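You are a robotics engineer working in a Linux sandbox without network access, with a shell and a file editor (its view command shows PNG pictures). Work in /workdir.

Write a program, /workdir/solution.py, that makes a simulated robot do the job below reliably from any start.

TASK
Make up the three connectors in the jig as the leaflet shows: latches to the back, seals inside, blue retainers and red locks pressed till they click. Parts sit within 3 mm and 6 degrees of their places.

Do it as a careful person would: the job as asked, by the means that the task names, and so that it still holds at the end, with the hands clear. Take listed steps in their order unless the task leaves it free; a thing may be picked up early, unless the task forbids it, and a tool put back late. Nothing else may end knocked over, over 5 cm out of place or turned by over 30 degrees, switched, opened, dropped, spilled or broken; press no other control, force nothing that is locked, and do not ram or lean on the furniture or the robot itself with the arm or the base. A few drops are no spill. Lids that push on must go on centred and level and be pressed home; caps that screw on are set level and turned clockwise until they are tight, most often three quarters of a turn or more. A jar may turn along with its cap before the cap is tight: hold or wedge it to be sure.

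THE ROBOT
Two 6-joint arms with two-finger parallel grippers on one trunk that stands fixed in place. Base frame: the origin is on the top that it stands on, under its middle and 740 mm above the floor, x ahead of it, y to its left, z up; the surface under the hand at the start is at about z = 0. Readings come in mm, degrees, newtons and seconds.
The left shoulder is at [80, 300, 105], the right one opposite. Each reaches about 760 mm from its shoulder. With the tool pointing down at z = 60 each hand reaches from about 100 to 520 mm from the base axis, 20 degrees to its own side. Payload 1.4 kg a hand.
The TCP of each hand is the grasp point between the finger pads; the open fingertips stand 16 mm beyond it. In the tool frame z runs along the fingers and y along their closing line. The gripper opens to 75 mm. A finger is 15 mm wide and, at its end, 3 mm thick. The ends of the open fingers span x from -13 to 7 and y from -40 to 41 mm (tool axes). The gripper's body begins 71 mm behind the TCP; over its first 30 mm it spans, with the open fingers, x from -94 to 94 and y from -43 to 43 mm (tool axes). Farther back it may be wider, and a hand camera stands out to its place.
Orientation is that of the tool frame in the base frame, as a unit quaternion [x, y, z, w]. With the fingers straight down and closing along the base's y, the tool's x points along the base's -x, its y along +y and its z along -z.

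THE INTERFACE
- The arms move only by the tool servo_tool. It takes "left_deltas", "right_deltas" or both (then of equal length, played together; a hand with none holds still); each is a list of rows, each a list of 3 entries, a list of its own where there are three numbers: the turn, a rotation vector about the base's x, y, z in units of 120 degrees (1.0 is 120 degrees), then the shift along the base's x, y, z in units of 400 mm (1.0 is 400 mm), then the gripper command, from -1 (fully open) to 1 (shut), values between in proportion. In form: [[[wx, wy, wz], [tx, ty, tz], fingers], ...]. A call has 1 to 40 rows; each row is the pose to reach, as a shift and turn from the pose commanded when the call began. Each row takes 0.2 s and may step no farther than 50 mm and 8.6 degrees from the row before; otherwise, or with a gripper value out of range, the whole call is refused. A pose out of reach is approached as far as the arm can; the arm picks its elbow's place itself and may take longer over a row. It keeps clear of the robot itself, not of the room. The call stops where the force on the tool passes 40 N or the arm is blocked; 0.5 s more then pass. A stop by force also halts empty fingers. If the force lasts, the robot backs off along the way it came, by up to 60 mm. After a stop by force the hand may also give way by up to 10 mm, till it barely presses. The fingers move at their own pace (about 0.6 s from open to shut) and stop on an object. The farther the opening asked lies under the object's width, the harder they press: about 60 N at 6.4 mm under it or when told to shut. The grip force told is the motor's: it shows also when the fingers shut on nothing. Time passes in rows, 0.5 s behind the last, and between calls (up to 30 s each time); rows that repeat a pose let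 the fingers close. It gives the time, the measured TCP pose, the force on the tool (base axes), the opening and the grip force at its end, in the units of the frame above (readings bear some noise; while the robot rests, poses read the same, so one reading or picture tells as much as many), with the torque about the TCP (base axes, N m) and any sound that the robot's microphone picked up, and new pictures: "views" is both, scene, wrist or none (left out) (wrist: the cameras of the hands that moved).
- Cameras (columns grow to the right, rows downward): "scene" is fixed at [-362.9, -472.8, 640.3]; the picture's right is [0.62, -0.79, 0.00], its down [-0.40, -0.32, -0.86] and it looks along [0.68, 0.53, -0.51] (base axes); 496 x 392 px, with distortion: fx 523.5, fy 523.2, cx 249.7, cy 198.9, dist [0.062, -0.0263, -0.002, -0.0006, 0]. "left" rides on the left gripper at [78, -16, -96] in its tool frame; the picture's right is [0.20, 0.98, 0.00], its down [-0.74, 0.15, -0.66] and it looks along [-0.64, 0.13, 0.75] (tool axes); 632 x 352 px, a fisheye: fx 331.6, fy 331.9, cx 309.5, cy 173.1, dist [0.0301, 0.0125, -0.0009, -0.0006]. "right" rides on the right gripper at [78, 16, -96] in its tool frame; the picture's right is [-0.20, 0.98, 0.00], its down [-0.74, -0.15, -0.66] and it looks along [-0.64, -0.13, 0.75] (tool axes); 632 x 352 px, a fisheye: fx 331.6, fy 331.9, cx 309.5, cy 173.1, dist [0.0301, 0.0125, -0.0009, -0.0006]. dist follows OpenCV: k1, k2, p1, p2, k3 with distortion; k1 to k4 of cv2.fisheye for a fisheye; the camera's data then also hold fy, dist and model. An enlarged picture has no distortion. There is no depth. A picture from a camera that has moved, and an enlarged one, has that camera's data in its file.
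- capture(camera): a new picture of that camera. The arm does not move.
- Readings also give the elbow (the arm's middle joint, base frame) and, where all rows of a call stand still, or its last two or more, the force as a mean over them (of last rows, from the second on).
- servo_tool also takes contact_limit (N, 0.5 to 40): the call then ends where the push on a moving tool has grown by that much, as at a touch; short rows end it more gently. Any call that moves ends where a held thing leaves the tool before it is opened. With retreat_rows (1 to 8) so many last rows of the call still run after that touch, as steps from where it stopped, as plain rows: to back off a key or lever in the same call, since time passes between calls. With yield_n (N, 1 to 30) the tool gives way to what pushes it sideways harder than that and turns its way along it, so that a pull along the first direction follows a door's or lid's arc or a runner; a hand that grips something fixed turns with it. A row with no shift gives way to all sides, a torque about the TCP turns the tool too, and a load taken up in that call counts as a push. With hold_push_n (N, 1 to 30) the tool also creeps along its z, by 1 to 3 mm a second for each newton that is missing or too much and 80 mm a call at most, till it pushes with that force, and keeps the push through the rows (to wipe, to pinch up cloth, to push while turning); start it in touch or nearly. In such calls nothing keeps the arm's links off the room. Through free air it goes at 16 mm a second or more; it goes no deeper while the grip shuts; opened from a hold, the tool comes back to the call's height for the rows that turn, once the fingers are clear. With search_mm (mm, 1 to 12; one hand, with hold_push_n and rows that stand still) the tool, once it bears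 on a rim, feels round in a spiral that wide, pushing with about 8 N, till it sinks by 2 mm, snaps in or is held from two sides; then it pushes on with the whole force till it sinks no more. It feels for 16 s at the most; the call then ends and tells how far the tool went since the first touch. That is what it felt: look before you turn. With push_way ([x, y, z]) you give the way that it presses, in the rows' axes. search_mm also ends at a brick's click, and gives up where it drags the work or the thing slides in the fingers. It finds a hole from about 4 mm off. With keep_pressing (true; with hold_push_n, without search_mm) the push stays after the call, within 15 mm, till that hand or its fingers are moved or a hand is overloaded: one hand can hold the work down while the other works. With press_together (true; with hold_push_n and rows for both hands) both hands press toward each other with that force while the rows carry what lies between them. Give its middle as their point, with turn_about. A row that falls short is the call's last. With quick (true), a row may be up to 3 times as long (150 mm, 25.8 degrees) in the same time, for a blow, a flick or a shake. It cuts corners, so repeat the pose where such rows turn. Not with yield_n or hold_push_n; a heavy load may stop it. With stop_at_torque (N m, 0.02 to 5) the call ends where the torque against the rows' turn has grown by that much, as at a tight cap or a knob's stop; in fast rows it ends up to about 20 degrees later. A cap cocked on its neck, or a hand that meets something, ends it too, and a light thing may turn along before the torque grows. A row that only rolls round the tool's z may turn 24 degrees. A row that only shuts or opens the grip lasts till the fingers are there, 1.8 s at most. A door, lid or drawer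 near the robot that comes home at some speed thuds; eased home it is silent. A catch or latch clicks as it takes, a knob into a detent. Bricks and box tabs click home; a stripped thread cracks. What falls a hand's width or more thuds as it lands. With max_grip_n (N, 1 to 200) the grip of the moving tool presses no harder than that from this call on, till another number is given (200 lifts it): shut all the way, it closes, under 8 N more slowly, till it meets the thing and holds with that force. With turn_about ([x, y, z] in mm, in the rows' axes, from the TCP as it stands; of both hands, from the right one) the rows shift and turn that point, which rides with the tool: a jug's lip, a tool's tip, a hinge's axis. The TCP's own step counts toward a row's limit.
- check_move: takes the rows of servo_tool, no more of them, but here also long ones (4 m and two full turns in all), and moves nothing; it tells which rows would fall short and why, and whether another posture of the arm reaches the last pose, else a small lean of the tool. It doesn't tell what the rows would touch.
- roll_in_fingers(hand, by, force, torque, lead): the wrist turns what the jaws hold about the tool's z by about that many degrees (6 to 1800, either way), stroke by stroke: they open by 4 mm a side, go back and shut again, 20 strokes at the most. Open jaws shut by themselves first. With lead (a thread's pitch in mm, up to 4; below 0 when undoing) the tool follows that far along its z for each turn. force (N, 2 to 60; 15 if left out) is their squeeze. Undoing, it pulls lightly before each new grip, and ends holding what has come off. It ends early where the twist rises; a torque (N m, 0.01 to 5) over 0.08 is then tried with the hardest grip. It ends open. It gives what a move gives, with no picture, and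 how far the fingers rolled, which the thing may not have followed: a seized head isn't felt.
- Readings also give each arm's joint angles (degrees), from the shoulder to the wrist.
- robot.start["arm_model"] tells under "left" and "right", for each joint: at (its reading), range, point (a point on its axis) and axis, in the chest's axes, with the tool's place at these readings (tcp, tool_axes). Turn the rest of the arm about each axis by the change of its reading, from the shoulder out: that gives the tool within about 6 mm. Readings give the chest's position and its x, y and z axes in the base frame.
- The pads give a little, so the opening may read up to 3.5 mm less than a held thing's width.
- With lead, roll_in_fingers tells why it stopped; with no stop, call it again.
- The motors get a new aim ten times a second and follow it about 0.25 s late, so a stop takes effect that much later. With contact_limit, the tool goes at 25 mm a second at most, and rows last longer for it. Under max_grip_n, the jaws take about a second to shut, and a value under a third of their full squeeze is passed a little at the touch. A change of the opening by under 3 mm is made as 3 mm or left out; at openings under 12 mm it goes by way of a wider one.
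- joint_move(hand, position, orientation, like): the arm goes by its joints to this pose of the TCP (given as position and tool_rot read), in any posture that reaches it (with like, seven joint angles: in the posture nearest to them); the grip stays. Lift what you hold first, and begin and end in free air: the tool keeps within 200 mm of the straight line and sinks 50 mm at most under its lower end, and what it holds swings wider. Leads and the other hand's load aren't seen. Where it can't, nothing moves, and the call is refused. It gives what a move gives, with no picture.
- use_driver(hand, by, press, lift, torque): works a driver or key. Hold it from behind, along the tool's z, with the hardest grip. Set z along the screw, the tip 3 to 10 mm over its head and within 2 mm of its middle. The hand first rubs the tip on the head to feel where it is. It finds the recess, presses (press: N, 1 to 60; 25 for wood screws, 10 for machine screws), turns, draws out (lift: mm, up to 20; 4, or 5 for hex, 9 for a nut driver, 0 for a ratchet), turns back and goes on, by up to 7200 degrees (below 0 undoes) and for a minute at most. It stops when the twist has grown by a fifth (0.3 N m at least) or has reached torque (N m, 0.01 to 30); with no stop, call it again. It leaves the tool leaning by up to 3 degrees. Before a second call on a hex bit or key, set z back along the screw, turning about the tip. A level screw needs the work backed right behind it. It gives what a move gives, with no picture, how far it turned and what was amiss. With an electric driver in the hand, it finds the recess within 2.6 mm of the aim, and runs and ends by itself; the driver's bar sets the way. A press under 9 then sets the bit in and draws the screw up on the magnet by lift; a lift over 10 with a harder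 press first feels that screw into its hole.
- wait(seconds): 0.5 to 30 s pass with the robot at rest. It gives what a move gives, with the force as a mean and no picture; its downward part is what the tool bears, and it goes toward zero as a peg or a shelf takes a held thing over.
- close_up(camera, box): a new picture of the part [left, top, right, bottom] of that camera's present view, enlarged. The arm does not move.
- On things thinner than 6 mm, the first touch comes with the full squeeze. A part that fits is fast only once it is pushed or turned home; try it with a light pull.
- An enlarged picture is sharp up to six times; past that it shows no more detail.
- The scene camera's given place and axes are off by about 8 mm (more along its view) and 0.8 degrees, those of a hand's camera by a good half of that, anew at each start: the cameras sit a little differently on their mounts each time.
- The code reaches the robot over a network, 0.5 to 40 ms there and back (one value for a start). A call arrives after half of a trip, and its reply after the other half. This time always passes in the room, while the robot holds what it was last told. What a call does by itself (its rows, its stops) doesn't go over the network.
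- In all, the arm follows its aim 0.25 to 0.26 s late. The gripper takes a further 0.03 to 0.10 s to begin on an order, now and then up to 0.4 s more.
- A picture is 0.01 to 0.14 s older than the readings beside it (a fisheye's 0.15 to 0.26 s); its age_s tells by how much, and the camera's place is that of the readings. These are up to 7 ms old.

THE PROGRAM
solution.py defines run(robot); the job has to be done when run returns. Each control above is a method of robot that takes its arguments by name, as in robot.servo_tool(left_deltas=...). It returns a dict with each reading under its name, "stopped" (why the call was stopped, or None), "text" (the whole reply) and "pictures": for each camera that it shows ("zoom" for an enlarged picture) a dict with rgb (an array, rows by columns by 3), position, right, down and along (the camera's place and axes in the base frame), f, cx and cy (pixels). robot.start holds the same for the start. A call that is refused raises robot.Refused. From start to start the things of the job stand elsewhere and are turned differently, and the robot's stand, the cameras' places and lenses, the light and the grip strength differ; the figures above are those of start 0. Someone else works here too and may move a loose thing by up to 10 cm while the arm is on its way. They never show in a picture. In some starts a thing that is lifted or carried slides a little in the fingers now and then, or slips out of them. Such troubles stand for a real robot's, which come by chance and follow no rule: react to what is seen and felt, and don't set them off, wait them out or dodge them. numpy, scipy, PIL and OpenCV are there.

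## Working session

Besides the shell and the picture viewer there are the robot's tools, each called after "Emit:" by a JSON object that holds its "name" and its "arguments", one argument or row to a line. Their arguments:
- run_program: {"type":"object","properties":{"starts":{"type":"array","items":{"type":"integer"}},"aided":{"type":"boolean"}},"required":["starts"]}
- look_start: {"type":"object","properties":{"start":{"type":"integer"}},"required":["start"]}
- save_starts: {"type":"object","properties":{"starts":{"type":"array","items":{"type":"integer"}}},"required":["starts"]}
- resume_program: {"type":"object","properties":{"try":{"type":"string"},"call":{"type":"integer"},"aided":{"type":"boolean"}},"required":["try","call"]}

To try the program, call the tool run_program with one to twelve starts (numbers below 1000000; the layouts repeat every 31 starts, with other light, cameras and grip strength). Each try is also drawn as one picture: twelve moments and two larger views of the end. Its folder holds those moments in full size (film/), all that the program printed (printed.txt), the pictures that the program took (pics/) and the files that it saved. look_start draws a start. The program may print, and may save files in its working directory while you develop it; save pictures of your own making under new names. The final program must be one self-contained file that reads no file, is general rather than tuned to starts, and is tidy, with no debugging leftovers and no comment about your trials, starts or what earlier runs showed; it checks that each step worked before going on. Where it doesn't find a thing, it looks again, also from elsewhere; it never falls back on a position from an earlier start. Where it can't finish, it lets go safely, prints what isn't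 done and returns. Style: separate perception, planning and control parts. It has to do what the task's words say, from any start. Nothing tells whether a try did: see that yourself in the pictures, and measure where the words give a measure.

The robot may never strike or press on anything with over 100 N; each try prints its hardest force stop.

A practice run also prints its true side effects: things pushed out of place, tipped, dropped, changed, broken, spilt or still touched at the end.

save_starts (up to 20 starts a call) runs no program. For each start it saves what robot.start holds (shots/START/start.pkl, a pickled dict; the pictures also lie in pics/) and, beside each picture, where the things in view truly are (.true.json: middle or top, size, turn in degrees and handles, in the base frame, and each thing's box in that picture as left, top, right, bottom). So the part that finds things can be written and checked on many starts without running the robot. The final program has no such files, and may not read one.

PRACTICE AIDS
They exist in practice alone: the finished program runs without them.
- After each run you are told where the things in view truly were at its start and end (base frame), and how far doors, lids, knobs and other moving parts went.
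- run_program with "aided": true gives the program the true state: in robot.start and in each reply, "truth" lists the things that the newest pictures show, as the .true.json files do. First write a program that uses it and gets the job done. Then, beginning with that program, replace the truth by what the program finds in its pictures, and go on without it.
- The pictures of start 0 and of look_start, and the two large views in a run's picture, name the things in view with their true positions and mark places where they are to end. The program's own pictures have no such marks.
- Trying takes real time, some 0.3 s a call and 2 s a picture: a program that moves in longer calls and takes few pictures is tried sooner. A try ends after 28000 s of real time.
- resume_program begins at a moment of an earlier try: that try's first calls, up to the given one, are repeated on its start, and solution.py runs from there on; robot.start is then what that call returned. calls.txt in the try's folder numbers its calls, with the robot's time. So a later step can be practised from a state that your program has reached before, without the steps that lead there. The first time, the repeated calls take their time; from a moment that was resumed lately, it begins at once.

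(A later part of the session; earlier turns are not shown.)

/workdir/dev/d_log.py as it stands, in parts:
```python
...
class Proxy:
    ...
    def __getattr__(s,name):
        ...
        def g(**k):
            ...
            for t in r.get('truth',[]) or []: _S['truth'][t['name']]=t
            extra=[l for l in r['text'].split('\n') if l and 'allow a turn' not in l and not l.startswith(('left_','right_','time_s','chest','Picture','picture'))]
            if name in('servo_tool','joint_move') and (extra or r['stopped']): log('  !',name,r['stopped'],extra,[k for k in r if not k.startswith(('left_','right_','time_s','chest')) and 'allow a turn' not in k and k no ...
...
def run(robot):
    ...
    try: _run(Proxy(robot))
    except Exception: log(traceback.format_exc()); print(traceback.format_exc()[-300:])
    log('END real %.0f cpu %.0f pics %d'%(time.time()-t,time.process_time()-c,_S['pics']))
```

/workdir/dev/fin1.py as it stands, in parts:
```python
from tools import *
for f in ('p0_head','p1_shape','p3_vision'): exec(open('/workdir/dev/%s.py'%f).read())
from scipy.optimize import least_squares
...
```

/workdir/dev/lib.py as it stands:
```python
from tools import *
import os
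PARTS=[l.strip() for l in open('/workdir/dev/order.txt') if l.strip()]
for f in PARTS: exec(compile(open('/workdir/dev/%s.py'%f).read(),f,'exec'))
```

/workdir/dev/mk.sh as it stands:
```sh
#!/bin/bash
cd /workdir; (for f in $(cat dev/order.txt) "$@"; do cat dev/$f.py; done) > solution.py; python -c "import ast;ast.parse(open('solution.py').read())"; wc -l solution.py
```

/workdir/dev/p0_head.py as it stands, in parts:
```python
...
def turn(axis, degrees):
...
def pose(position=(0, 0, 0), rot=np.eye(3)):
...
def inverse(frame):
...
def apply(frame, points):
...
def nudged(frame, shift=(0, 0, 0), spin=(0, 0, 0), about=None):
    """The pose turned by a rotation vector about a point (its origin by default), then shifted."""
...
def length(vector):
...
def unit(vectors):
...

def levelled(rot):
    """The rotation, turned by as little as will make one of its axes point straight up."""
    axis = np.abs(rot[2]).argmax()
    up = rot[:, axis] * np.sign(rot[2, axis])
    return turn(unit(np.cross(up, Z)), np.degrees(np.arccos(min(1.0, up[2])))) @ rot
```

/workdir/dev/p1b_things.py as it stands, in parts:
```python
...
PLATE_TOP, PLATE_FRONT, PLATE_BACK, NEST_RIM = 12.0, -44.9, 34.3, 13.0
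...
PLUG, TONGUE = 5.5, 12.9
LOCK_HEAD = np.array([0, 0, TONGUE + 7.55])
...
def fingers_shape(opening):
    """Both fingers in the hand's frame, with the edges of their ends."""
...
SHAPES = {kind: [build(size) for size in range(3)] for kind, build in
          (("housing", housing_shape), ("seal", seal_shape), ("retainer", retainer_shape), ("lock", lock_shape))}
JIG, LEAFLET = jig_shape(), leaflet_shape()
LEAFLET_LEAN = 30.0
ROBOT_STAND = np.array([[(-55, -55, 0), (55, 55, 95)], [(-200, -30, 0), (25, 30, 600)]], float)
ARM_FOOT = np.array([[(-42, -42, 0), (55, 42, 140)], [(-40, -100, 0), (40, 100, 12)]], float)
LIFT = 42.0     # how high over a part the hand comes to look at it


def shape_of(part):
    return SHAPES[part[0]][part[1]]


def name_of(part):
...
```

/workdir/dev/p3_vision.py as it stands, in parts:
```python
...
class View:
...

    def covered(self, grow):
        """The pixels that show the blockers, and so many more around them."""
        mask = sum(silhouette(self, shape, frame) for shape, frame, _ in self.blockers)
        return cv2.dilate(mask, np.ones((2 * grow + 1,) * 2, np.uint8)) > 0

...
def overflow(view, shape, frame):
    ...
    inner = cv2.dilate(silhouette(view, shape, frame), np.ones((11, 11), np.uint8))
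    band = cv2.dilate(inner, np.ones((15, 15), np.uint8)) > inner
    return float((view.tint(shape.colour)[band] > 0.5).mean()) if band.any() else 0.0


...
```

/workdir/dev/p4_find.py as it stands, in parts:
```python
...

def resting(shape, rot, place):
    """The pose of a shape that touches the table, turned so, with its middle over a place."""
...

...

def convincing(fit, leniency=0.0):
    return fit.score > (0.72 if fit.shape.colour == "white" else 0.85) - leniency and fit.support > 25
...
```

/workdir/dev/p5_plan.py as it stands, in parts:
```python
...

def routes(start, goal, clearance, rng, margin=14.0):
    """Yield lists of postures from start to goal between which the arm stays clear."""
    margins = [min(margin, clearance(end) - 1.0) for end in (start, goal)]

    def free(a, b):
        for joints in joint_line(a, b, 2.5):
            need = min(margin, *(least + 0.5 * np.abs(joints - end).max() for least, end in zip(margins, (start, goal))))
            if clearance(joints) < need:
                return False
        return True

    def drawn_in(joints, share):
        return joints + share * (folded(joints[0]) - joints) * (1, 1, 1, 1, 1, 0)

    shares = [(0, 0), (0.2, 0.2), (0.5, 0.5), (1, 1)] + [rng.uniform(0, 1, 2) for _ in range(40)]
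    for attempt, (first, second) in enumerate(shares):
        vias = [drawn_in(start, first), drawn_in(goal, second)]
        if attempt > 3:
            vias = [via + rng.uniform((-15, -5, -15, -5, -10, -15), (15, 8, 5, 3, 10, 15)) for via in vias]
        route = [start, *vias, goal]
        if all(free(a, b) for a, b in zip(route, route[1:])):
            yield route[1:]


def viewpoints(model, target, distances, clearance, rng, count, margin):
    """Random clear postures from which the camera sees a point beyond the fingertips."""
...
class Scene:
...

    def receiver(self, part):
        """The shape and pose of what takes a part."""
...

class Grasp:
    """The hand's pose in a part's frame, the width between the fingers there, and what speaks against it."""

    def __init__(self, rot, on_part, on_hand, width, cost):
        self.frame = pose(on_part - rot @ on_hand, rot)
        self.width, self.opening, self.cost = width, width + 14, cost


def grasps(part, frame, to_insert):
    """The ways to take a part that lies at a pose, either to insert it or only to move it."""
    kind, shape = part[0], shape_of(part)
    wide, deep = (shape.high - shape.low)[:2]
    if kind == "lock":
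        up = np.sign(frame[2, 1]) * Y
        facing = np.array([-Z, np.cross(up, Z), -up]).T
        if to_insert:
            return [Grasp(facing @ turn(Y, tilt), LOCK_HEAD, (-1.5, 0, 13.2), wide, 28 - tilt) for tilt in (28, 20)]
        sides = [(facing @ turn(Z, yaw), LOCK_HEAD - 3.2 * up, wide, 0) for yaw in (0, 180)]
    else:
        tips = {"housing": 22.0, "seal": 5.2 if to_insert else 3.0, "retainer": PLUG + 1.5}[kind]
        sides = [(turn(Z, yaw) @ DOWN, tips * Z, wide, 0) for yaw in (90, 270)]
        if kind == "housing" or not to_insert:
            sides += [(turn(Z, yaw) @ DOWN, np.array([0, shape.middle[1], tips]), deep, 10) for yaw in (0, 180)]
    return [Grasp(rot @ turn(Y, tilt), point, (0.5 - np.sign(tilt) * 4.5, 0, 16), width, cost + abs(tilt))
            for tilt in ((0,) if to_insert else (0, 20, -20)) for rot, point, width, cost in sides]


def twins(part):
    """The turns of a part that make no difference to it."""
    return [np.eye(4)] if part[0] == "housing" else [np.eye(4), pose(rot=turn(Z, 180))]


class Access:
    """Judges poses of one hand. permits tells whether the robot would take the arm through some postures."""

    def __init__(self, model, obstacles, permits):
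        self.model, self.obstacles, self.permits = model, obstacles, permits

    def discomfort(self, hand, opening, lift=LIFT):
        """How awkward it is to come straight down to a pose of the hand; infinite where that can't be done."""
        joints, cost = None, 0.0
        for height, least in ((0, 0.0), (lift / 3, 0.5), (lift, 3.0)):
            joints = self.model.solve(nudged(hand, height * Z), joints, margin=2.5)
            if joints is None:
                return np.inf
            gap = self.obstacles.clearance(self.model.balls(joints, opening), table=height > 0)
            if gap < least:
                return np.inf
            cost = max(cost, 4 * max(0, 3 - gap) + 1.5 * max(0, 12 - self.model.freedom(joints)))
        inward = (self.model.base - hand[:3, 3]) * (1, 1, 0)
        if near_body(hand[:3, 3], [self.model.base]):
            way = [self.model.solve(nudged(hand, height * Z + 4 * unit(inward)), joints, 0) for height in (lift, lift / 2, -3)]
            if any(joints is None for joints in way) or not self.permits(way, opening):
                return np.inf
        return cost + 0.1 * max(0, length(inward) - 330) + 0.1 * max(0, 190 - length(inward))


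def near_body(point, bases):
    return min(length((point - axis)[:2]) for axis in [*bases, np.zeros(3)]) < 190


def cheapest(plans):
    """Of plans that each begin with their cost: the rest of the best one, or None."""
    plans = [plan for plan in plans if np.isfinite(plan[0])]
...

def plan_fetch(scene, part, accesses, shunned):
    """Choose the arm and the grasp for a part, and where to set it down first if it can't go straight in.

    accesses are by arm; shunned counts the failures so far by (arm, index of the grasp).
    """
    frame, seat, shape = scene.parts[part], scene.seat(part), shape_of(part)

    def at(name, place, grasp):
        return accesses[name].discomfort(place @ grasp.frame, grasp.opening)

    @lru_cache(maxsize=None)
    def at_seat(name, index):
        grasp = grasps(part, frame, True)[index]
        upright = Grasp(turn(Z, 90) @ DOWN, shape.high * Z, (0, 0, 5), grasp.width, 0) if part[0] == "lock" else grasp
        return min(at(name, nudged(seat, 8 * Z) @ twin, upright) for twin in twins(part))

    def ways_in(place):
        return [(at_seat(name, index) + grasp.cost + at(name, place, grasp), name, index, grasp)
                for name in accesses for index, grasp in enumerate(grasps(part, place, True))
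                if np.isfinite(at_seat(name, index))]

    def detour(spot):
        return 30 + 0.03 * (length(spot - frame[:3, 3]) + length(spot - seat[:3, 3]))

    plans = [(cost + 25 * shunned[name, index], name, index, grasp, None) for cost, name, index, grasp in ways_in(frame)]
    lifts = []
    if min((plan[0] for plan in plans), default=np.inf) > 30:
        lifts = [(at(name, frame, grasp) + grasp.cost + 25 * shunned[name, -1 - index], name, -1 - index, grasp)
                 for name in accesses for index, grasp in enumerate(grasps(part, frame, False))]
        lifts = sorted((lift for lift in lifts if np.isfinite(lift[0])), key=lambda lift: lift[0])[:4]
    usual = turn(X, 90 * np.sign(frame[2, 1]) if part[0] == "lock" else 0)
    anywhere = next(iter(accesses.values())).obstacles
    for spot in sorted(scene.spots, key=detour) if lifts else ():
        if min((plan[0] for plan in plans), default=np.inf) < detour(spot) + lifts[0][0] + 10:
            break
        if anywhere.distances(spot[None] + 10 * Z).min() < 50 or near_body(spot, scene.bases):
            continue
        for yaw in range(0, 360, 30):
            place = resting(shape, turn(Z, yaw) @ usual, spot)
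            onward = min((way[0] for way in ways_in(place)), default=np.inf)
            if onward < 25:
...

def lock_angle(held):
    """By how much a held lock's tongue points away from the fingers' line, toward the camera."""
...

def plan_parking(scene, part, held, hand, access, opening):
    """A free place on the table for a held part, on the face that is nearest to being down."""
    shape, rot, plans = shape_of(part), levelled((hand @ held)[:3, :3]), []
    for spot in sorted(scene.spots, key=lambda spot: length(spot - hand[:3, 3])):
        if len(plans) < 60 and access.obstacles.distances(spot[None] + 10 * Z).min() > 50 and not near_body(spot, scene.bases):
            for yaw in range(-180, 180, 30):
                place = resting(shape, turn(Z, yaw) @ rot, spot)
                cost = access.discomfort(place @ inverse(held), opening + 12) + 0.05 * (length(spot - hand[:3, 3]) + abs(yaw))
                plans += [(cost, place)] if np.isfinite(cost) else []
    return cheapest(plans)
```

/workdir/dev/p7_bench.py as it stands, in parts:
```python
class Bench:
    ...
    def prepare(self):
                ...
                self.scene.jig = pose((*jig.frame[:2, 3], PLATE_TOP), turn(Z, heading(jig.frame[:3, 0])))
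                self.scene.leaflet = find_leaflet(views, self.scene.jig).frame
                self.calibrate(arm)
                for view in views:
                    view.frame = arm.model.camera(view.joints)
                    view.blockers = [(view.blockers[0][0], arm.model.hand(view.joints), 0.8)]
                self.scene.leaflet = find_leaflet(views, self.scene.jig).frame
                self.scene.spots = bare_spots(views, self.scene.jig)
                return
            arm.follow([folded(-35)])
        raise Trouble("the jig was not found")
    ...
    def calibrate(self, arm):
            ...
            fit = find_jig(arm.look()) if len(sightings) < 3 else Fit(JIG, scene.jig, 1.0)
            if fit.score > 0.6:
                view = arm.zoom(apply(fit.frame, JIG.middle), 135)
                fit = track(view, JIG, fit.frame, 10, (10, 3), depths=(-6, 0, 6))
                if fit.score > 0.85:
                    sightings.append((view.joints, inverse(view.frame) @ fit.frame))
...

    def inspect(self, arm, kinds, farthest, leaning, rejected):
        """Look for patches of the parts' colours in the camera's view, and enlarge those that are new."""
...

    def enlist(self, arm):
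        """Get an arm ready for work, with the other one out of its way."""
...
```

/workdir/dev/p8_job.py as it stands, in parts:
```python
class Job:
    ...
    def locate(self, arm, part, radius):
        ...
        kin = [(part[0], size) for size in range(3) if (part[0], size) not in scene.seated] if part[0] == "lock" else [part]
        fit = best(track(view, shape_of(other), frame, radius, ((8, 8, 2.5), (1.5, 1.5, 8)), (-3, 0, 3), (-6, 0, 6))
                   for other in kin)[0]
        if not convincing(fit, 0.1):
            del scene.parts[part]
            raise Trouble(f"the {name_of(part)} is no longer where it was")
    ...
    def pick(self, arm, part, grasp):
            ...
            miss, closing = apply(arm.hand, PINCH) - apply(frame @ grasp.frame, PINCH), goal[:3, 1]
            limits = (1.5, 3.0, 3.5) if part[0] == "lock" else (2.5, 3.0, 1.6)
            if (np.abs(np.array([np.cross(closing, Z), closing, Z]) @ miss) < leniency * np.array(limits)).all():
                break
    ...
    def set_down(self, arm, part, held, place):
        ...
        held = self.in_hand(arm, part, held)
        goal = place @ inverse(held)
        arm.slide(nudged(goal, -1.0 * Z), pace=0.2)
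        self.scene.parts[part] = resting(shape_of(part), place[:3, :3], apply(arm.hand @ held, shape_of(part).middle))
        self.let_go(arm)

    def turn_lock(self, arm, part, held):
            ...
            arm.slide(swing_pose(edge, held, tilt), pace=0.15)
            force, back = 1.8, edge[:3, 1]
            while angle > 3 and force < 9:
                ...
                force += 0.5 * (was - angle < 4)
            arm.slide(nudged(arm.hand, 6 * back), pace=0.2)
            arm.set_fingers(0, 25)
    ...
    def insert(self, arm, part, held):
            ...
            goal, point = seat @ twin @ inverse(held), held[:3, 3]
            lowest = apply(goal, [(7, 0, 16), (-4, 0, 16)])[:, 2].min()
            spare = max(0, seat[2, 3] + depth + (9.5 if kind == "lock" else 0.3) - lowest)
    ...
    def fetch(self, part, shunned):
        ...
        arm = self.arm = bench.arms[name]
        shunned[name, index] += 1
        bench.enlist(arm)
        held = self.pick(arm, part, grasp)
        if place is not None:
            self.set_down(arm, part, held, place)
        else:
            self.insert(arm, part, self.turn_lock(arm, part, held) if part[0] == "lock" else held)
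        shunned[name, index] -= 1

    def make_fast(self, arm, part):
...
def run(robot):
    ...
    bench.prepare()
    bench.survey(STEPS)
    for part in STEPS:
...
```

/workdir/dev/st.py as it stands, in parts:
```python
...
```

```bash
cd /workdir; python - <<'E'
def sub(p,old,new,cnt=1):
    s=open(p).read(); assert old in s,(p,old); open(p,'w').write(s.replace(old,new) if cnt==0 else s.replace(old,new,cnt))
def between(p,a,b,new):
    s=open(p).read(); i=s.index(a); j=s.index(b,i) if b else len(s); open(p,'w').write(s[:i]+new+s[j:])
open('dev/ed.py','w').write('''def sub(p,old,new,cnt=1):
    p='/workdir/dev/'+p+'.py'; s=open(p).read(); assert old in s,(p,old); open(p,'w').write(s.replace(old,new) if cnt==0 else s.replace(old,new,cnt))
def between(p,a,b,new):
    p='/workdir/dev/'+p+'.py'; s=open(p).read(); i=s.index(a); j=s.index(b,i) if b else len(s); open(p,'w').write(s[:i]+new+s[j:])
def append(p,new):
    open('/workdir/dev/'+p+'.py','a').write(new)
''')
E
cd dev; python - <<'E'
from ed import *
sub('p1b_things','''ROBOT_STAND = np.array([[(-55, -55, 0), (55, 55, 95)], [(-200, -30, 0), (25, 30, 600)]], float)
''','''ROBOT_STAND = np.array([[(-58, -48, 0), (38, 48, 95)], [(-185, -30, 440), (-115, 30, 750)]]
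                       + [[(-0.4 * z - 15, -26, z), (-0.4 * z + 60, 26, z + 60)] for z in range(90, 440, 60)], float)
''')
sub('p1b_things','''def shape_of(part):''','''CORES = {"housing": 24.0 * Z, "seal": 5.0 * Z, "retainer": 10.0 * Z, "lock": LOCK_HEAD}     # the middles of the stoutest parts


def shape_of(part):''')
sub('p1b_things','''look at it


CORES''','''look at it
CORES''')
sub('p0_head','''def levelled(rot):
    """The rotation, turned by as little as will make one of its axes point straight up."""
    axis = np.abs(rot[2]).argmax()
    up = rot[:, axis] * np.sign(rot[2, axis])
''','''def upward(rot):
    """Which of a thing's own six directions points most nearly up."""
    axis = np.abs(rot[2, :3]).argmax()
    return np.eye(3)[axis] * np.sign(rot[2, axis])


def levelled(rot):
    """The rotation, turned by as little as will make one of its axes point straight up."""
    up = rot @ upward(rot)
''')
# vision
sub('p3_vision','''    band = cv2.dilate(inner, np.ones((15, 15), np.uint8)) > inner
''','''    band = (cv2.dilate(inner, np.ones((15, 15), np.uint8)) > inner) & ~view.covered(2)
''')
sub('p3_vision','''        mask = sum(silhouette(self, shape, frame) for shape, frame, _ in self.blockers)
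''','''        mask = sum((silhouette(self, shape, frame) for shape, frame, _ in self.blockers[:count]), np.zeros(self.size[::-1], np.uint8))
''')
sub('p3_vision','''    def covered(self, grow):
        """The pixels that show the blockers, and so many more around them."""''','''    def covered(self, grow, count=None):
        """The pixels that show the blockers (or the first few: the fingers come first), and so many more around them."""''')
sub('p3_vision','view.covered(2)','view.covered(2, 1)')
between('p4_find','def resting','def convincing','''def find_walls(views, jig, bases, cell=6.0):
    """Blocks, in the jig's frame, beyond the table's back and its ends: walls may stand there."""
    steps = np.arange(-720, 720, cell)
    grid = np.stack(np.meshgrid(steps, steps, [-PLATE_TOP]), axis=-1)[:, :, 0]
    bare = grid[cv2.erode((table_map(views, apply(jig, grid)) > 0).astype(np.uint8), np.ones((5, 5), np.uint8)) > 0]
    walls = []
    for way in (-X, X, Y):
        edge = np.percentile(bare @ way, 99.7)
        if edge < 690 and edge > (apply(inverse(jig), bases) @ way).max() + 300:
            walls.append(way * (edge + 1000) + np.array([[-1000.0], [1000.0]]))
    return walls


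def resting(shape, rot, place, floor=0.0):
    """The pose of a shape that touches a level, turned so, with its middle over a place."""
    frame = pose(rot=rot)
    return pose((*(place - apply(frame, shape.middle))[:2], floor - apply(frame, shape.points)[:, 2].min()), rot)


def lies_flat(shape, frame):
    return frame[2, :3] @ upward(frame) > 0.995 and apply(frame, shape.points)[:, 2].min() < 3.0


def identify(view, kind, place, sizes, floor=0.0, leaning=False):
    """The part of a kind that lies about a place, on a level: on its usual face, or else in any attitude."""
    usual = turn(X, 90 if kind == "lock" else 0)
    attitudes = [usual]
    if leaning:
        attitudes = [turn(turn(Z, way) @ X, tilt) @ usual for tilt in (15, 35) for way in range(0, 360, 45)]
        attitudes += [turn(axis, angle) @ usual for axis, angle in ((X, 0), (X, 90), (X, -90), (X, 180), (Y, 90), (Y, -90))]
    fits = []
    for shape in (SHAPES[kind][size] for size in sizes):
        rough = [sweep(view, shape, resting(shape, turn(Z, yaw) @ rot, place, floor), 22)
                 for rot in attitudes for yaw in range(0, 180 if kind in ("seal", "retainer") and not leaning else 360, 15 if leaning else 10)]
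        for fit in best(rough, 8 if leaning else 3):
            prior = resting(shape, fit.frame[:3, :3], apply(fit.frame, shape.middle), floor)
            slack = ((10, 10, 5), 10) if leaning else ((10, 10, 1.5), (1, 1, 10))
            fits.append(refine([view], shape, fit.frame, (10, 6, 4, 3), slack, prior))
    return best(fits)[0]


''')
# planning
between('p5_plan','def routes','def viewpoints','''def routes(start, goal, clearance, rng, margin=14.0):
    """Yield lists of postures from start to goal between which the arm stays clear."""
    margins = [min(margin, clearance(end) - 1.0) for end in (start, goal)]

    def free(joints):
        needs = [least + 0.3 * np.abs(joints - end).max() for least, end in zip(margins, (start, goal))]
        return clearance(joints) >= min(margin, *needs)

    def drawn_in(joints, share):
        return joints + share * (folded(joints[0]) - joints) * (1, 1, 1, 1, 1, 0)

    for attempt in range(200):
        shares = [(0, 0.2, 0.5, 1)[attempt]] * 2 if attempt < 4 else rng.uniform(0.1, 1, 2)
        vias = [drawn_in(end, share) for end, share in zip((start, goal), shares)]
        if attempt >= 4:
            cruise = rng.uniform((0, -22, -15, -25, -10, -110), (0, 10, 22, 3, 10, 110))
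            vias[1:1] = [folded(end[0] + rng.uniform(-25, 25)) + cruise for end in (start, goal)]
        route = [start, *vias, goal]
        if all(map(free, vias)) and all(free(joints) for a, b in zip(route, route[1:]) for joints in joint_line(a, b, 2.5)):
            yield route[1:]


''')
sub('p5_plan','''    def receiver(self, part):''','''    def landing(self, eye, place):
        """The level of what a line of sight meets first on its way to a place on the table."""
        points = np.linspace(place + (eye - place) * (75 - place[2]) / (eye[2] - place[2]), place, 36)
        things = Obstacles([(shape.blocks, frame) for shape, frame in self.things()], ())
        near = things.distances(points).min(axis=0) < min(place[2], 12) - 1
        return points[near.argmax()] if near.any() else place

    def receiver(self, part):''')
between('p5_plan','class Grasp','def twins','''class Grasp:
    """The hand's pose in a part's frame, the width between the fingers there, and what speaks against it."""

    def __init__(self, rot, on_part, on_hand, width, cost, spare=14):
        self.frame = pose(on_part - rot @ on_hand, rot)
        self.width, self.opening, self.cost = width, width + spare, cost + 1.5 * (14 - spare)


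def tumbles_needed(kind, up):
    """How many quarter turns a part is from an attitude in which it can be taken to be put in."""
    return int(up[2] < 1 and up[1] == 0) if kind == "lock" else 1 - int(up[2])


def grasps(part, frame, to_insert):
    """The ways to take a part that lies at a pose, either to insert it or only to move it."""
    kind, shape, up, found = part[0], shape_of(part), upward(frame), []
    if to_insert and tumbles_needed(kind, up):
        return found
    for closing, spare in product((X, -X, Y, -Y, Z, -Z), (14, 8)):
        if closing @ up:
            continue
        rot, width = np.array([np.cross(up, closing), closing, -up]).T, (shape.high - shape.low) @ np.abs(closing)
        point = CORES[kind] + closing * ((shape.middle - CORES[kind]) @ closing)
        point = point - up * min(4.0, point @ up - (shape.points @ up).min() - 2.5)
        cost = 0 if closing[0] else 10
        if not to_insert:
            found += [Grasp(rot @ turn(Y, tilt), point, (0.5 - np.sign(tilt) * 4.5, 0, 16), width, cost + abs(tilt), spare)
                      for tilt in (0, 10, -10, 20, -20, 33, -33)]
        elif kind == "lock" and rot[2, 0] < 0:
            found += [Grasp(rot @ turn(Y, tilt), LOCK_HEAD, (-1.5, 0, 13.2), width, 28 - tilt, spare) for tilt in (28, 20)]
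        elif closing[0] and up[2] or kind == "housing":
            point[2] = {"housing": 22.0, "seal": 5.2, "retainer": PLUG + 1.5, "lock": LOCK_HEAD[2] - 3}[kind]
            found.append(Grasp(rot, point, (0.5, 0, 16), width, cost, spare))
    return found


def next_attitudes(part, frame, grasp):
    """The attitudes in which a part may be let go from a grasp: level, or tipped toward a better face."""
    level, needed = levelled(frame[:3, :3]), tumbles_needed(part[0], upward(frame))
    if not needed:
        return [level]
    tilt = np.sign(grasp.frame[:3, 0] @ upward(frame))
    turned = [level @ turn(grasp.frame[:3, 1], -tilt * angle) for angle in ((90, 82) if part[0] == "housing" else (90, 75, 62))]
    return turned if tumbles_needed(part[0], upward(turned[0])) < needed else []


''')
between('p5_plan','    def discomfort','def cheapest','''    def discomfort(self, hand, opening, lift=LIFT):
        """How awkward it is to come straight down to a pose of the hand; infinite where that can't be done."""
        joints, cost = None, 0.0
        for height, least in ((0, 0.0), (lift / 3, 0.5), (lift, 3.0)):
            joints = self.model.solve(nudged(hand, height * Z), joints, margin=2.5)
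            if joints is None:
                return np.inf
            balls = self.model.balls(joints, opening)
            gap = self.obstacles.clearance(balls, table=False)
            if gap < least or (balls[:, 2] - balls[:, 3] * np.where(balls[:, 3] > 3, 1.2, -1)).min() < 0:
                return np.inf
            cost = max(cost, 4 * max(0, 3 - gap) + 1.5 * max(0, 12 - self.model.freedom(joints)))
        inward = (self.model.base - hand[:3, 3]) * (1, 1, 0)
        if near_body(hand[:3, 3], [self.model.base]):
            way = [self.model.solve(nudged(hand, height * Z + 3 * unit(inward)), joints, 0) for height in (lift, lift / 2, -2)]
            if any(joints is None for joints in way) or not self.permits(way, opening):
                return np.inf
        return cost + 0.1 * max(0, length(inward) - 350) + 0.1 * max(0, 210 - length(inward))


def near_body(point, bases):
    return length(point[:2]) < 190 or min(length((point - base)[:2]) for base in bases) < 215


''')
between('p5_plan','def plan_fetch','def lock_angle','''def plan_fetch(scene, part, accesses, shunned):
    """Choose the arm and the grasp for a part, and where to set it down first if it can't go straight in.

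    accesses are by arm; shunned counts the failures so far by (arm, index of the grasp).
    """
    frame, seat, shape, known = scene.parts[part], scene.seat(part), shape_of(part), {}

    def at(name, place, grasp):
        key = name, grasp.opening, tuple((place @ grasp.frame).round(1).ravel())
        if key not in known:
            known[key] = accesses[name].discomfort(place @ grasp.frame, grasp.opening)
        return known[key]

    def ways_in(place):
        for name, (index, grasp) in product(accesses, enumerate(grasps(part, place, True))):
            upright = grasps(part, seat, True)[0] if part[0] == "lock" else grasp
            cost = min(at(name, nudged(seat, 12 * Z) @ twin, upright) for twin in twins(part))
            if np.isfinite(cost):
                yield cost + grasp.cost + at(name, place, grasp), name, index, grasp

    def onward(place):
        if tumbles_needed(part[0], upward(place)):
            return 0
        return min([60] + [way[0] for way in ways_in(resting(shape, levelled(place[:3, :3]), apply(place, shape.middle)))])

    def detour(spot):
        return 30 + 0.03 * (length(spot - frame[:3, 3]) + length(spot - seat[:3, 3]))

    def least():
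        return min((plan[0] for plan in plans), default=np.inf)

    plans, lifts = [(cost + 25 * shunned[name, index], name, index, grasp, None) for cost, name, index, grasp in ways_in(frame)], []
    for name, (index, grasp) in product(accesses, enumerate(grasps(part, frame, False), 100)) if least() > 30 else ():
        attitudes = next_attitudes(part, frame, grasp)
        if attitudes and (len(attitudes) == 1 or abs(grasp.frame[:3, 0] @ upward(frame)) > 0.3):
            bonus = 0 if len(attitudes) == 1 else 100 * abs(grasp.frame[:3, 0] @ upward(frame))
            lifts.append((at(name, frame, grasp) + grasp.cost - bonus + 25 * shunned[name, index], name, index, grasp, attitudes))
    lifts = sorted((lift for lift in lifts if np.isfinite(lift[0])), key=lambda lift: lift[0])[:6]
    for spot in sorted(free_spots(scene, accesses[lifts[0][1]]), key=detour) if lifts else ():
        if least() < detour(spot) + lifts[0][0] + 20:
            break
        for (cost, name, index, grasp, attitudes), yaw in product(lifts, range(0, 360, 30)):
            for shortfall, rot in enumerate(attitudes):
                place = clear_of_table(resting(shape, turn(Z, yaw) @ rot, spot), grasp.frame)
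                total = cost + detour(spot) + 5 * shortfall
                if total < least() and total + at(name, place, grasp) < least():
                    plans.append((total + at(name, place, grasp) + 2 * onward(place), name, index, grasp, place))
    return cheapest(plans)


def free_spots(scene, access):
    return [spot for spot in scene.spots
            if access.obstacles.distances(spot[None] + 10 * Z).min() > 45 and not near_body(spot, scene.bases)]


def clear_of_table(place, hand_on_part):
    """A held part's pose, raised as far as the fingertips need."""
    return nudged(place, max(0, 1.5 - apply(place @ hand_on_part, TIP_CORNERS)[:, 2].min()) * Z)


''')
sub('p0_head','PINCH =','TIP_CORNERS = np.array([[7.0, 0.0, 16.0], [-4.0, 0.0, 16.0]])\nPINCH =')
between('p5_plan','def plan_parking',None,'''def plan_parking(scene, part, held, hand, access, opening):
    """A free place on the table for a held part, on the face that is nearest to being down."""
    shape, rot, plans = shape_of(part), levelled((hand @ held)[:3, :3]), []
    for spot in sorted(free_spots(scene, access), key=lambda spot: length(spot - hand[:3, 3])):
        for yaw in range(-180, 180, 30) if len(plans) < 40 else ():
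            place = clear_of_table(resting(shape, turn(Z, yaw) @ rot, spot), inverse(held))
            cost = access.discomfort(place @ inverse(held), opening + 12) + 0.05 * (length(spot - hand[:3, 3]) + abs(yaw))
            plans += [(cost, place)] if np.isfinite(cost) else []
    return cheapest(plans)
''')
sub('p5_plan','"""The level of what a line of sight meets first on its way to a place on the table."""','"""Where a part would be that lies on the first thing in the line of sight to a place."""')
# bench
sub('p7_bench','''                self.scene.spots = bare_spots(views, self.scene.jig)
                return
''','''                self.scene.spots = bare_spots(views, self.scene.jig)
                return
''')
sub('p7_bench','''                self.scene.leaflet = find_leaflet(views, self.scene.jig).frame
                self.calibrate(arm)
''','''                self.scene.leaflet = find_leaflet(views, self.scene.jig).frame
                self.scene.fixed.append((find_walls(views, self.scene.jig, self.scene.bases), self.scene.jig))
                self.calibrate(arm)
''')
sub('p7_bench','''                self.scene.spots = bare_spots(views, self.scene.jig)
''','''                self.scene.fixed[-1] = find_walls(views, self.scene.jig, self.scene.bases), self.scene.jig
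                self.scene.spots = bare_spots(views, self.scene.jig)
''')
sub('p7_bench','''                view = arm.zoom(apply(fit.frame, JIG.middle), 135)
''','''                view = arm.zoom(apply(fit.frame, JIG.middle), 135)
                view.blockers += [(shape_of(part), fit.frame @ inverse(scene.jig) @ scene.parts[part], 2.0) for part in scene.seated]
''')
sub('p7_bench','if fit.score > 0.6:','if fit.score > 0.5:')
between('p7_bench','    def inspect','    def enlist','''    def inspect(self, arm, kinds, farthest, thorough, rejected):
        """Look for patches of the parts' colours in the camera's view, and enlarge those that are new."""
        scene, wide = self.scene, arm.look()
        for kind in kinds:
            colour, sizes = SHAPES[kind][0].colour, [size for size in range(3) if (kind, size) not in scene.seated]
            alike = {colour} | ({"slate"} if colour == "white" or colour == "blue" and not thorough else set())
            wide.blockers[1:] = [(shape, frame, 0) for shape, frame in scene.things() if shape.colour in alike or shape is LEAFLET]
            hidden = wide.covered(3)
            hidden[int(0.84 * wide.size[1]):] = True
            for place in blobs(wide, colour, 20 if kind == "housing" else 7, (60, 4000), hidden):
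                if (length(place - wide.eye) > farthest or not wide.holds(wide.project(place)[0], 8)
                        or sum(length(place - old) < 20 for old in rejected) >= 2
                        or length(place - scene.jig[:3, 3]) > 520 or all((kind, size) in scene.parts for size in sizes)):
                    continue
                view, raised = self.see(arm.zoom(place, 48)), scene.landing(wide.eye, place)
                for leaning, spot in product((False, True)[:1 + thorough], (place, raised)[:1 + (raised[2] > place[2] + 3)]):
                    fit = identify(view, kind, spot, sizes, spot[2] - place[2], leaning)
                    if convincing(fit):
                        scene.enter((kind, SHAPES[kind].index(fit.shape)), fit.frame)
                        break
                else:
                    rejected.append(place)

    def survey(self, wanted, rounds=None):
        """Search with one arm and then the other, from more and more postures, till the parts are found."""
        def missing():
            return sorted({part[0] for part in wanted if part not in self.scene.parts})

        first, second = sorted(self.arms.values(), key=lambda arm: length(arm.model.base - self.scene.jig[:3, 3]))
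        for arm, posture, farthest, thorough in ((first, "sideways", 400, False), (first, "ahead", 480, False),
                                                 (first, "backways", 480, True), (first, "far", 620, True),
                                                 (first, "sideways", 480, True),
                                                 (second, "sideways", 480, False), (second, "ahead", 620, True))[:rounds]:
            rejected = []
            for swing in sorted(range(-90 if arm is first else 10, 111, 25), reverse=arm.joints[0] > 10):
                if not missing():
                    return
                self.enlist(arm)
                if self.visit(arm, np.r_[swing, LOOKOUTS[posture]]):
                    self.inspect(arm, missing(), farthest, thorough, rejected)

''')
# job
sub('p8_job','''        fit = best(track(view, shape_of(other), frame, radius, ((8, 8, 2.5), (1.5, 1.5, 8)), (-3, 0, 3), (-6, 0, 6))
                   for other in kin)[0]
''','''        for slack in (((8, 8, 2.5), (1.5, 1.5, 8)), ((8, 8, 6), 8))[not lies_flat(shape_of(part), frame):]:
            fit = best(track(view, shape_of(other), frame, radius, slack, (-3, 0, 3), (-6, 0, 6)) for other in kin)[0]
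            if convincing(fit):
                break
''')
sub('p8_job','''        if not convincing(fit, 0.1):
            raise Trouble(f"the {name_of(part)} is not seen in the fingers")''','''        if not convincing(fit, 0.2):
            raise Trouble(f"the {name_of(part)} is not seen in the fingers")''')
sub('p8_job','''            limits = (1.5, 3.0, 3.5) if part[0] == "lock" else (2.5, 3.0, 1.6)
''','''            room = min(3.0, 0.25 * (grasp.opening - grasp.width))
            limits = (1.5, room, 3.5) if part[0] == "lock" else (2.5, room, 1.6)
''')
sub('p8_job','''        goal = place @ inverse(held)
        arm.slide(nudged(goal, -1.0 * Z), pace=0.2)
        self.scene.parts[part] = resting(shape_of(part), place[:3, :3], apply(arm.hand @ held, shape_of(part).middle))
''','''        arm.slide(nudged(clear_of_table(place, inverse(held)) @ inverse(held), -1.0 * Z), pace=0.2)
        self.scene.parts[part] = resting(shape_of(part), levelled(place[:3, :3]), apply(arm.hand @ held, shape_of(part).middle))
''')
sub('p8_job','[(7, 0, 16), (-4, 0, 16)]','TIP_CORNERS')
between('p8_job','            force, back = 1.8','            arm.slide(nudged(arm.hand, 6 * back)','''            force, back = 2.2, edge[:3, 1]
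            while angle > 4 and force < 9:
                stride = min(5, angle - 2)
                aim = angle - stride
                arm.push(swing_pose(edge, swung(held, aim), min(tilt, aim)), held[:3, 3], -force * back)
                hand = inverse(edge) @ arm.hand
                angle = min(range(-20, int(angle) + 1), key=lambda guess: abs((hand @ swung(held, guess))[1, 3] - 1.75))
                self.note("swing", force, angle, (hand @ swung(held, angle))[:3, 3])
                force = max(0.5, force + 0.11 * (angle - aim))
''')
sub('p8_job','''        shunned[name, index] += 1
        bench.enlist(arm)
        held = self.pick(arm, part, grasp)
''','''        try:
            bench.enlist(arm)
            held = self.pick(arm, part, grasp)
        except Trouble:
            shunned[name, index] += part in scene.parts
            raise
        shunned.clear()
''')
sub('p8_job','''        shunned[name, index] -= 1
''','')
sub('p8_job','bench.survey(STEPS)','bench.survey(STEPS, 2)')
sub('d_log',"log('END real %.0f cpu %.0f pics %d'%(time.time()-t,time.process_time()-c,_S['pics']))","import resource; log('END real %.0f cpu %.0f pics %d rss %d'%(time.time()-t,time.process_time()-c,_S['pics'],resource.getrusage(0).ru_maxrss/1024))")
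sub('d_log',"print(traceback.format_exc()[-300:])","print(traceback.format_exc().strip().split('\\n')[-1][:150])")
sub('d_log',"not l.startswith(('left_','right_','time_s','chest','Picture','picture'))","not l.startswith(('left_','right_','time_s','chest','Picture','picture','hardest press','stops so'))")
E
cat > t8.py <<'E'
from st import *
def truth(s):
    T={}
    for f in glob.glob('/workdir/shots/%d/pics/*.true.json'%s):
        d=json.load(open(f)); d=d if isinstance(d,list) else d.get('things',d)
        for t in d: T[t['name']]=t
    return T
if __name__=='__main__':
  for s in (2,6,7):
    b=load(sorted(glob.glob('/workdir/runs/019_start%d/state_*.pkl'%s))[0]); a=b.arms['left']; views=[]
    for f in sorted(glob.glob('/workdir/runs/019_start%d/pics/*_left.png'%s))[1:8]:
        v=View(loadpic(f),gains=a.gains); j=a.chain.solve(v.frame@inverse(a.model.given_mount),folded(0))
        v.frame=a.model.camera(j); v.blockers=[(fingers_shape(75),a.model.hand(j),0.8)]; views.append(v)
    print(s,[w.round().tolist() for w in find_walls(views,b.scene.jig,b.scene.bases)],len(b.scene.spots))
  # tumble coverage
  b=load(sorted(glob.glob('/workdir/runs/019_start0/state_*.pkl'))[3]); a=b.arms['left']; rng=np.random.default_rng(1)
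  b.scene.fixed=Scene(b.scene.bases).fixed
  for kind in SHAPES:
    part=(kind,1); b.scene.seated.discard(part); keep=b.scene.parts[part]
    for ax,an in ((X,0),(X,90),(X,-90),(X,180),(Y,90)):
        out=[];t=time.time()
        for i in range(4):
            sp=free_spots(b.scene,b.access(a,part)); sp=[x for x in sp if length(x-a.model.base)<400]
            b.scene.parts[part]=resting(shape_of(part),turn(Z,rng.uniform(0,360))@turn(ax,an),sp[rng.integers(len(sp))])
            p=plan_fetch(b.scene,part,{'left':b.access(a,part)},Counter())
            out.append(None if p is None else 'direct' if p[3] is None else '%s/%.0f'%(upward(p[3]).astype(int),np.degrees(np.arccos(p[3][2,:3]@upward(p[3])-1e-9))))
        print(kind,ax,an,out,'%.0fs'%(time.time()-t))
    b.scene.parts[part]=keep
E
timeout 550 python t8.py
```

```text
2 [[[-2528.0, -1000.0, -1000.0], [-528.0, 1000.0, 1000.0]], [[-1000.0, 426.0, -1000.0], [1000.0, 2426.0, 1000.0]]] 65
6 [[[-2528.0, -1000.0, -1000.0], [-528.0, 1000.0, 1000.0]]] 41
7 [[[-2528.0, -1000.0, -1000.0], [-528.0, 1000.0, 1000.0]], [[-1000.0, 426.0, -1000.0], [1000.0, 2426.0, 1000.0]]] 55
housing [1. 0. 0.] 0 ['direct', 'direct', 'direct', 'direct'] 0s
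housing [1. 0. 0.] 90 [None, '[0 0 1]/8', '[0 0 1]/8', '[0 0 1]/8'] 5s
housing [1. 0. 0.] -90 [None, None, None, None] 21s
housing [1. 0. 0.] 180 ['[ 0 -1  0]/8', None, None, None] 20s
housing [0. 1. 0.] 90 [None, None, '[0 0 1]/8', None] 9s
seal [1. 0. 0.] 0 ['direct', 'direct', 'direct', 'direct'] 0s
seal [1. 0. 0.] 90 ['[0 0 1]/15', '[0 0 1]/28', '[0 0 1]/15', '[0 0 1]/28'] 1s
seal [1. 0. 0.] -90 ['[0 0 1]/15', '[0 0 1]/28', '[0 0 1]/15', None] 1s
seal [1. 0. 0.] 180 ['[ 0 -1  0]/15', '[0 1 0]/28', '[0 1 0]/28', '[0 1 0]/28'] 1s
seal [0. 1. 0.] 90 [None, '[0 0 1]/15', '[0 0 1]/28', '[0 0 1]/28'] 1s
retainer [1. 0. 0.] 0 ['direct', 'direct', 'direct', 'direct'] 0s
retainer [1. 0. 0.] 90 [None, '[0 0 1]/28', '[0 0 1]/28', '[0 0 1]/28'] 1s
retainer [1. 0. 0.] -90 [None, '[0 0 1]/15', '[0 0 1]/28', None] 1s
retainer [1. 0. 0.] 180 ['[0 1 0]/28', '[0 1 0]/28', '[ 0 -1  0]/28', '[ 0 -1  0]/28'] 1s
retainer [0. 1. 0.] 90 ['[0 0 1]/15', '[0 0 1]/15', '[0 0 1]/28', '[0 0 1]/15'] 1s
lock [1. 0. 0.] 0 ['direct', 'direct', 'direct', 'direct'] 0s
lock [1. 0. 0.] 90 ['direct', '[0 1 0]/0', '[0 1 0]/0', '[0 1 0]/0'] 1s
lock [1. 0. 0.] -90 ['[ 0 -1  0]/0', '[ 0 -1  0]/0', '[ 0 -1  0]/0', 'direct'] 1s
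lock [1. 0. 0.] 180 ['[0 1 0]/28', '[ 0 -1  0]/28', '[ 0 -1  0]/28', '[0 1 0]/28'] 2s
lock [0. 1. 0.] 90 ['[0 0 1]/15', '[0 0 1]/15', '[0 0 1]/15', '[0 0 1]/15'] 2s
```

```bash
cd /workdir/dev; python - <<'E'
from ed import *
sub('p5_plan','''    return turned if tumbles_needed(part[0], upward(turned[0])) < needed else []
''','''    up = upward(turned[0])
    return turned if (up[1] != 0 if part[0] == "lock" else tumbles_needed(part[0], up) < needed) else []
''')
E
./mk.sh d_log
```

```text
1911 solution.py
```

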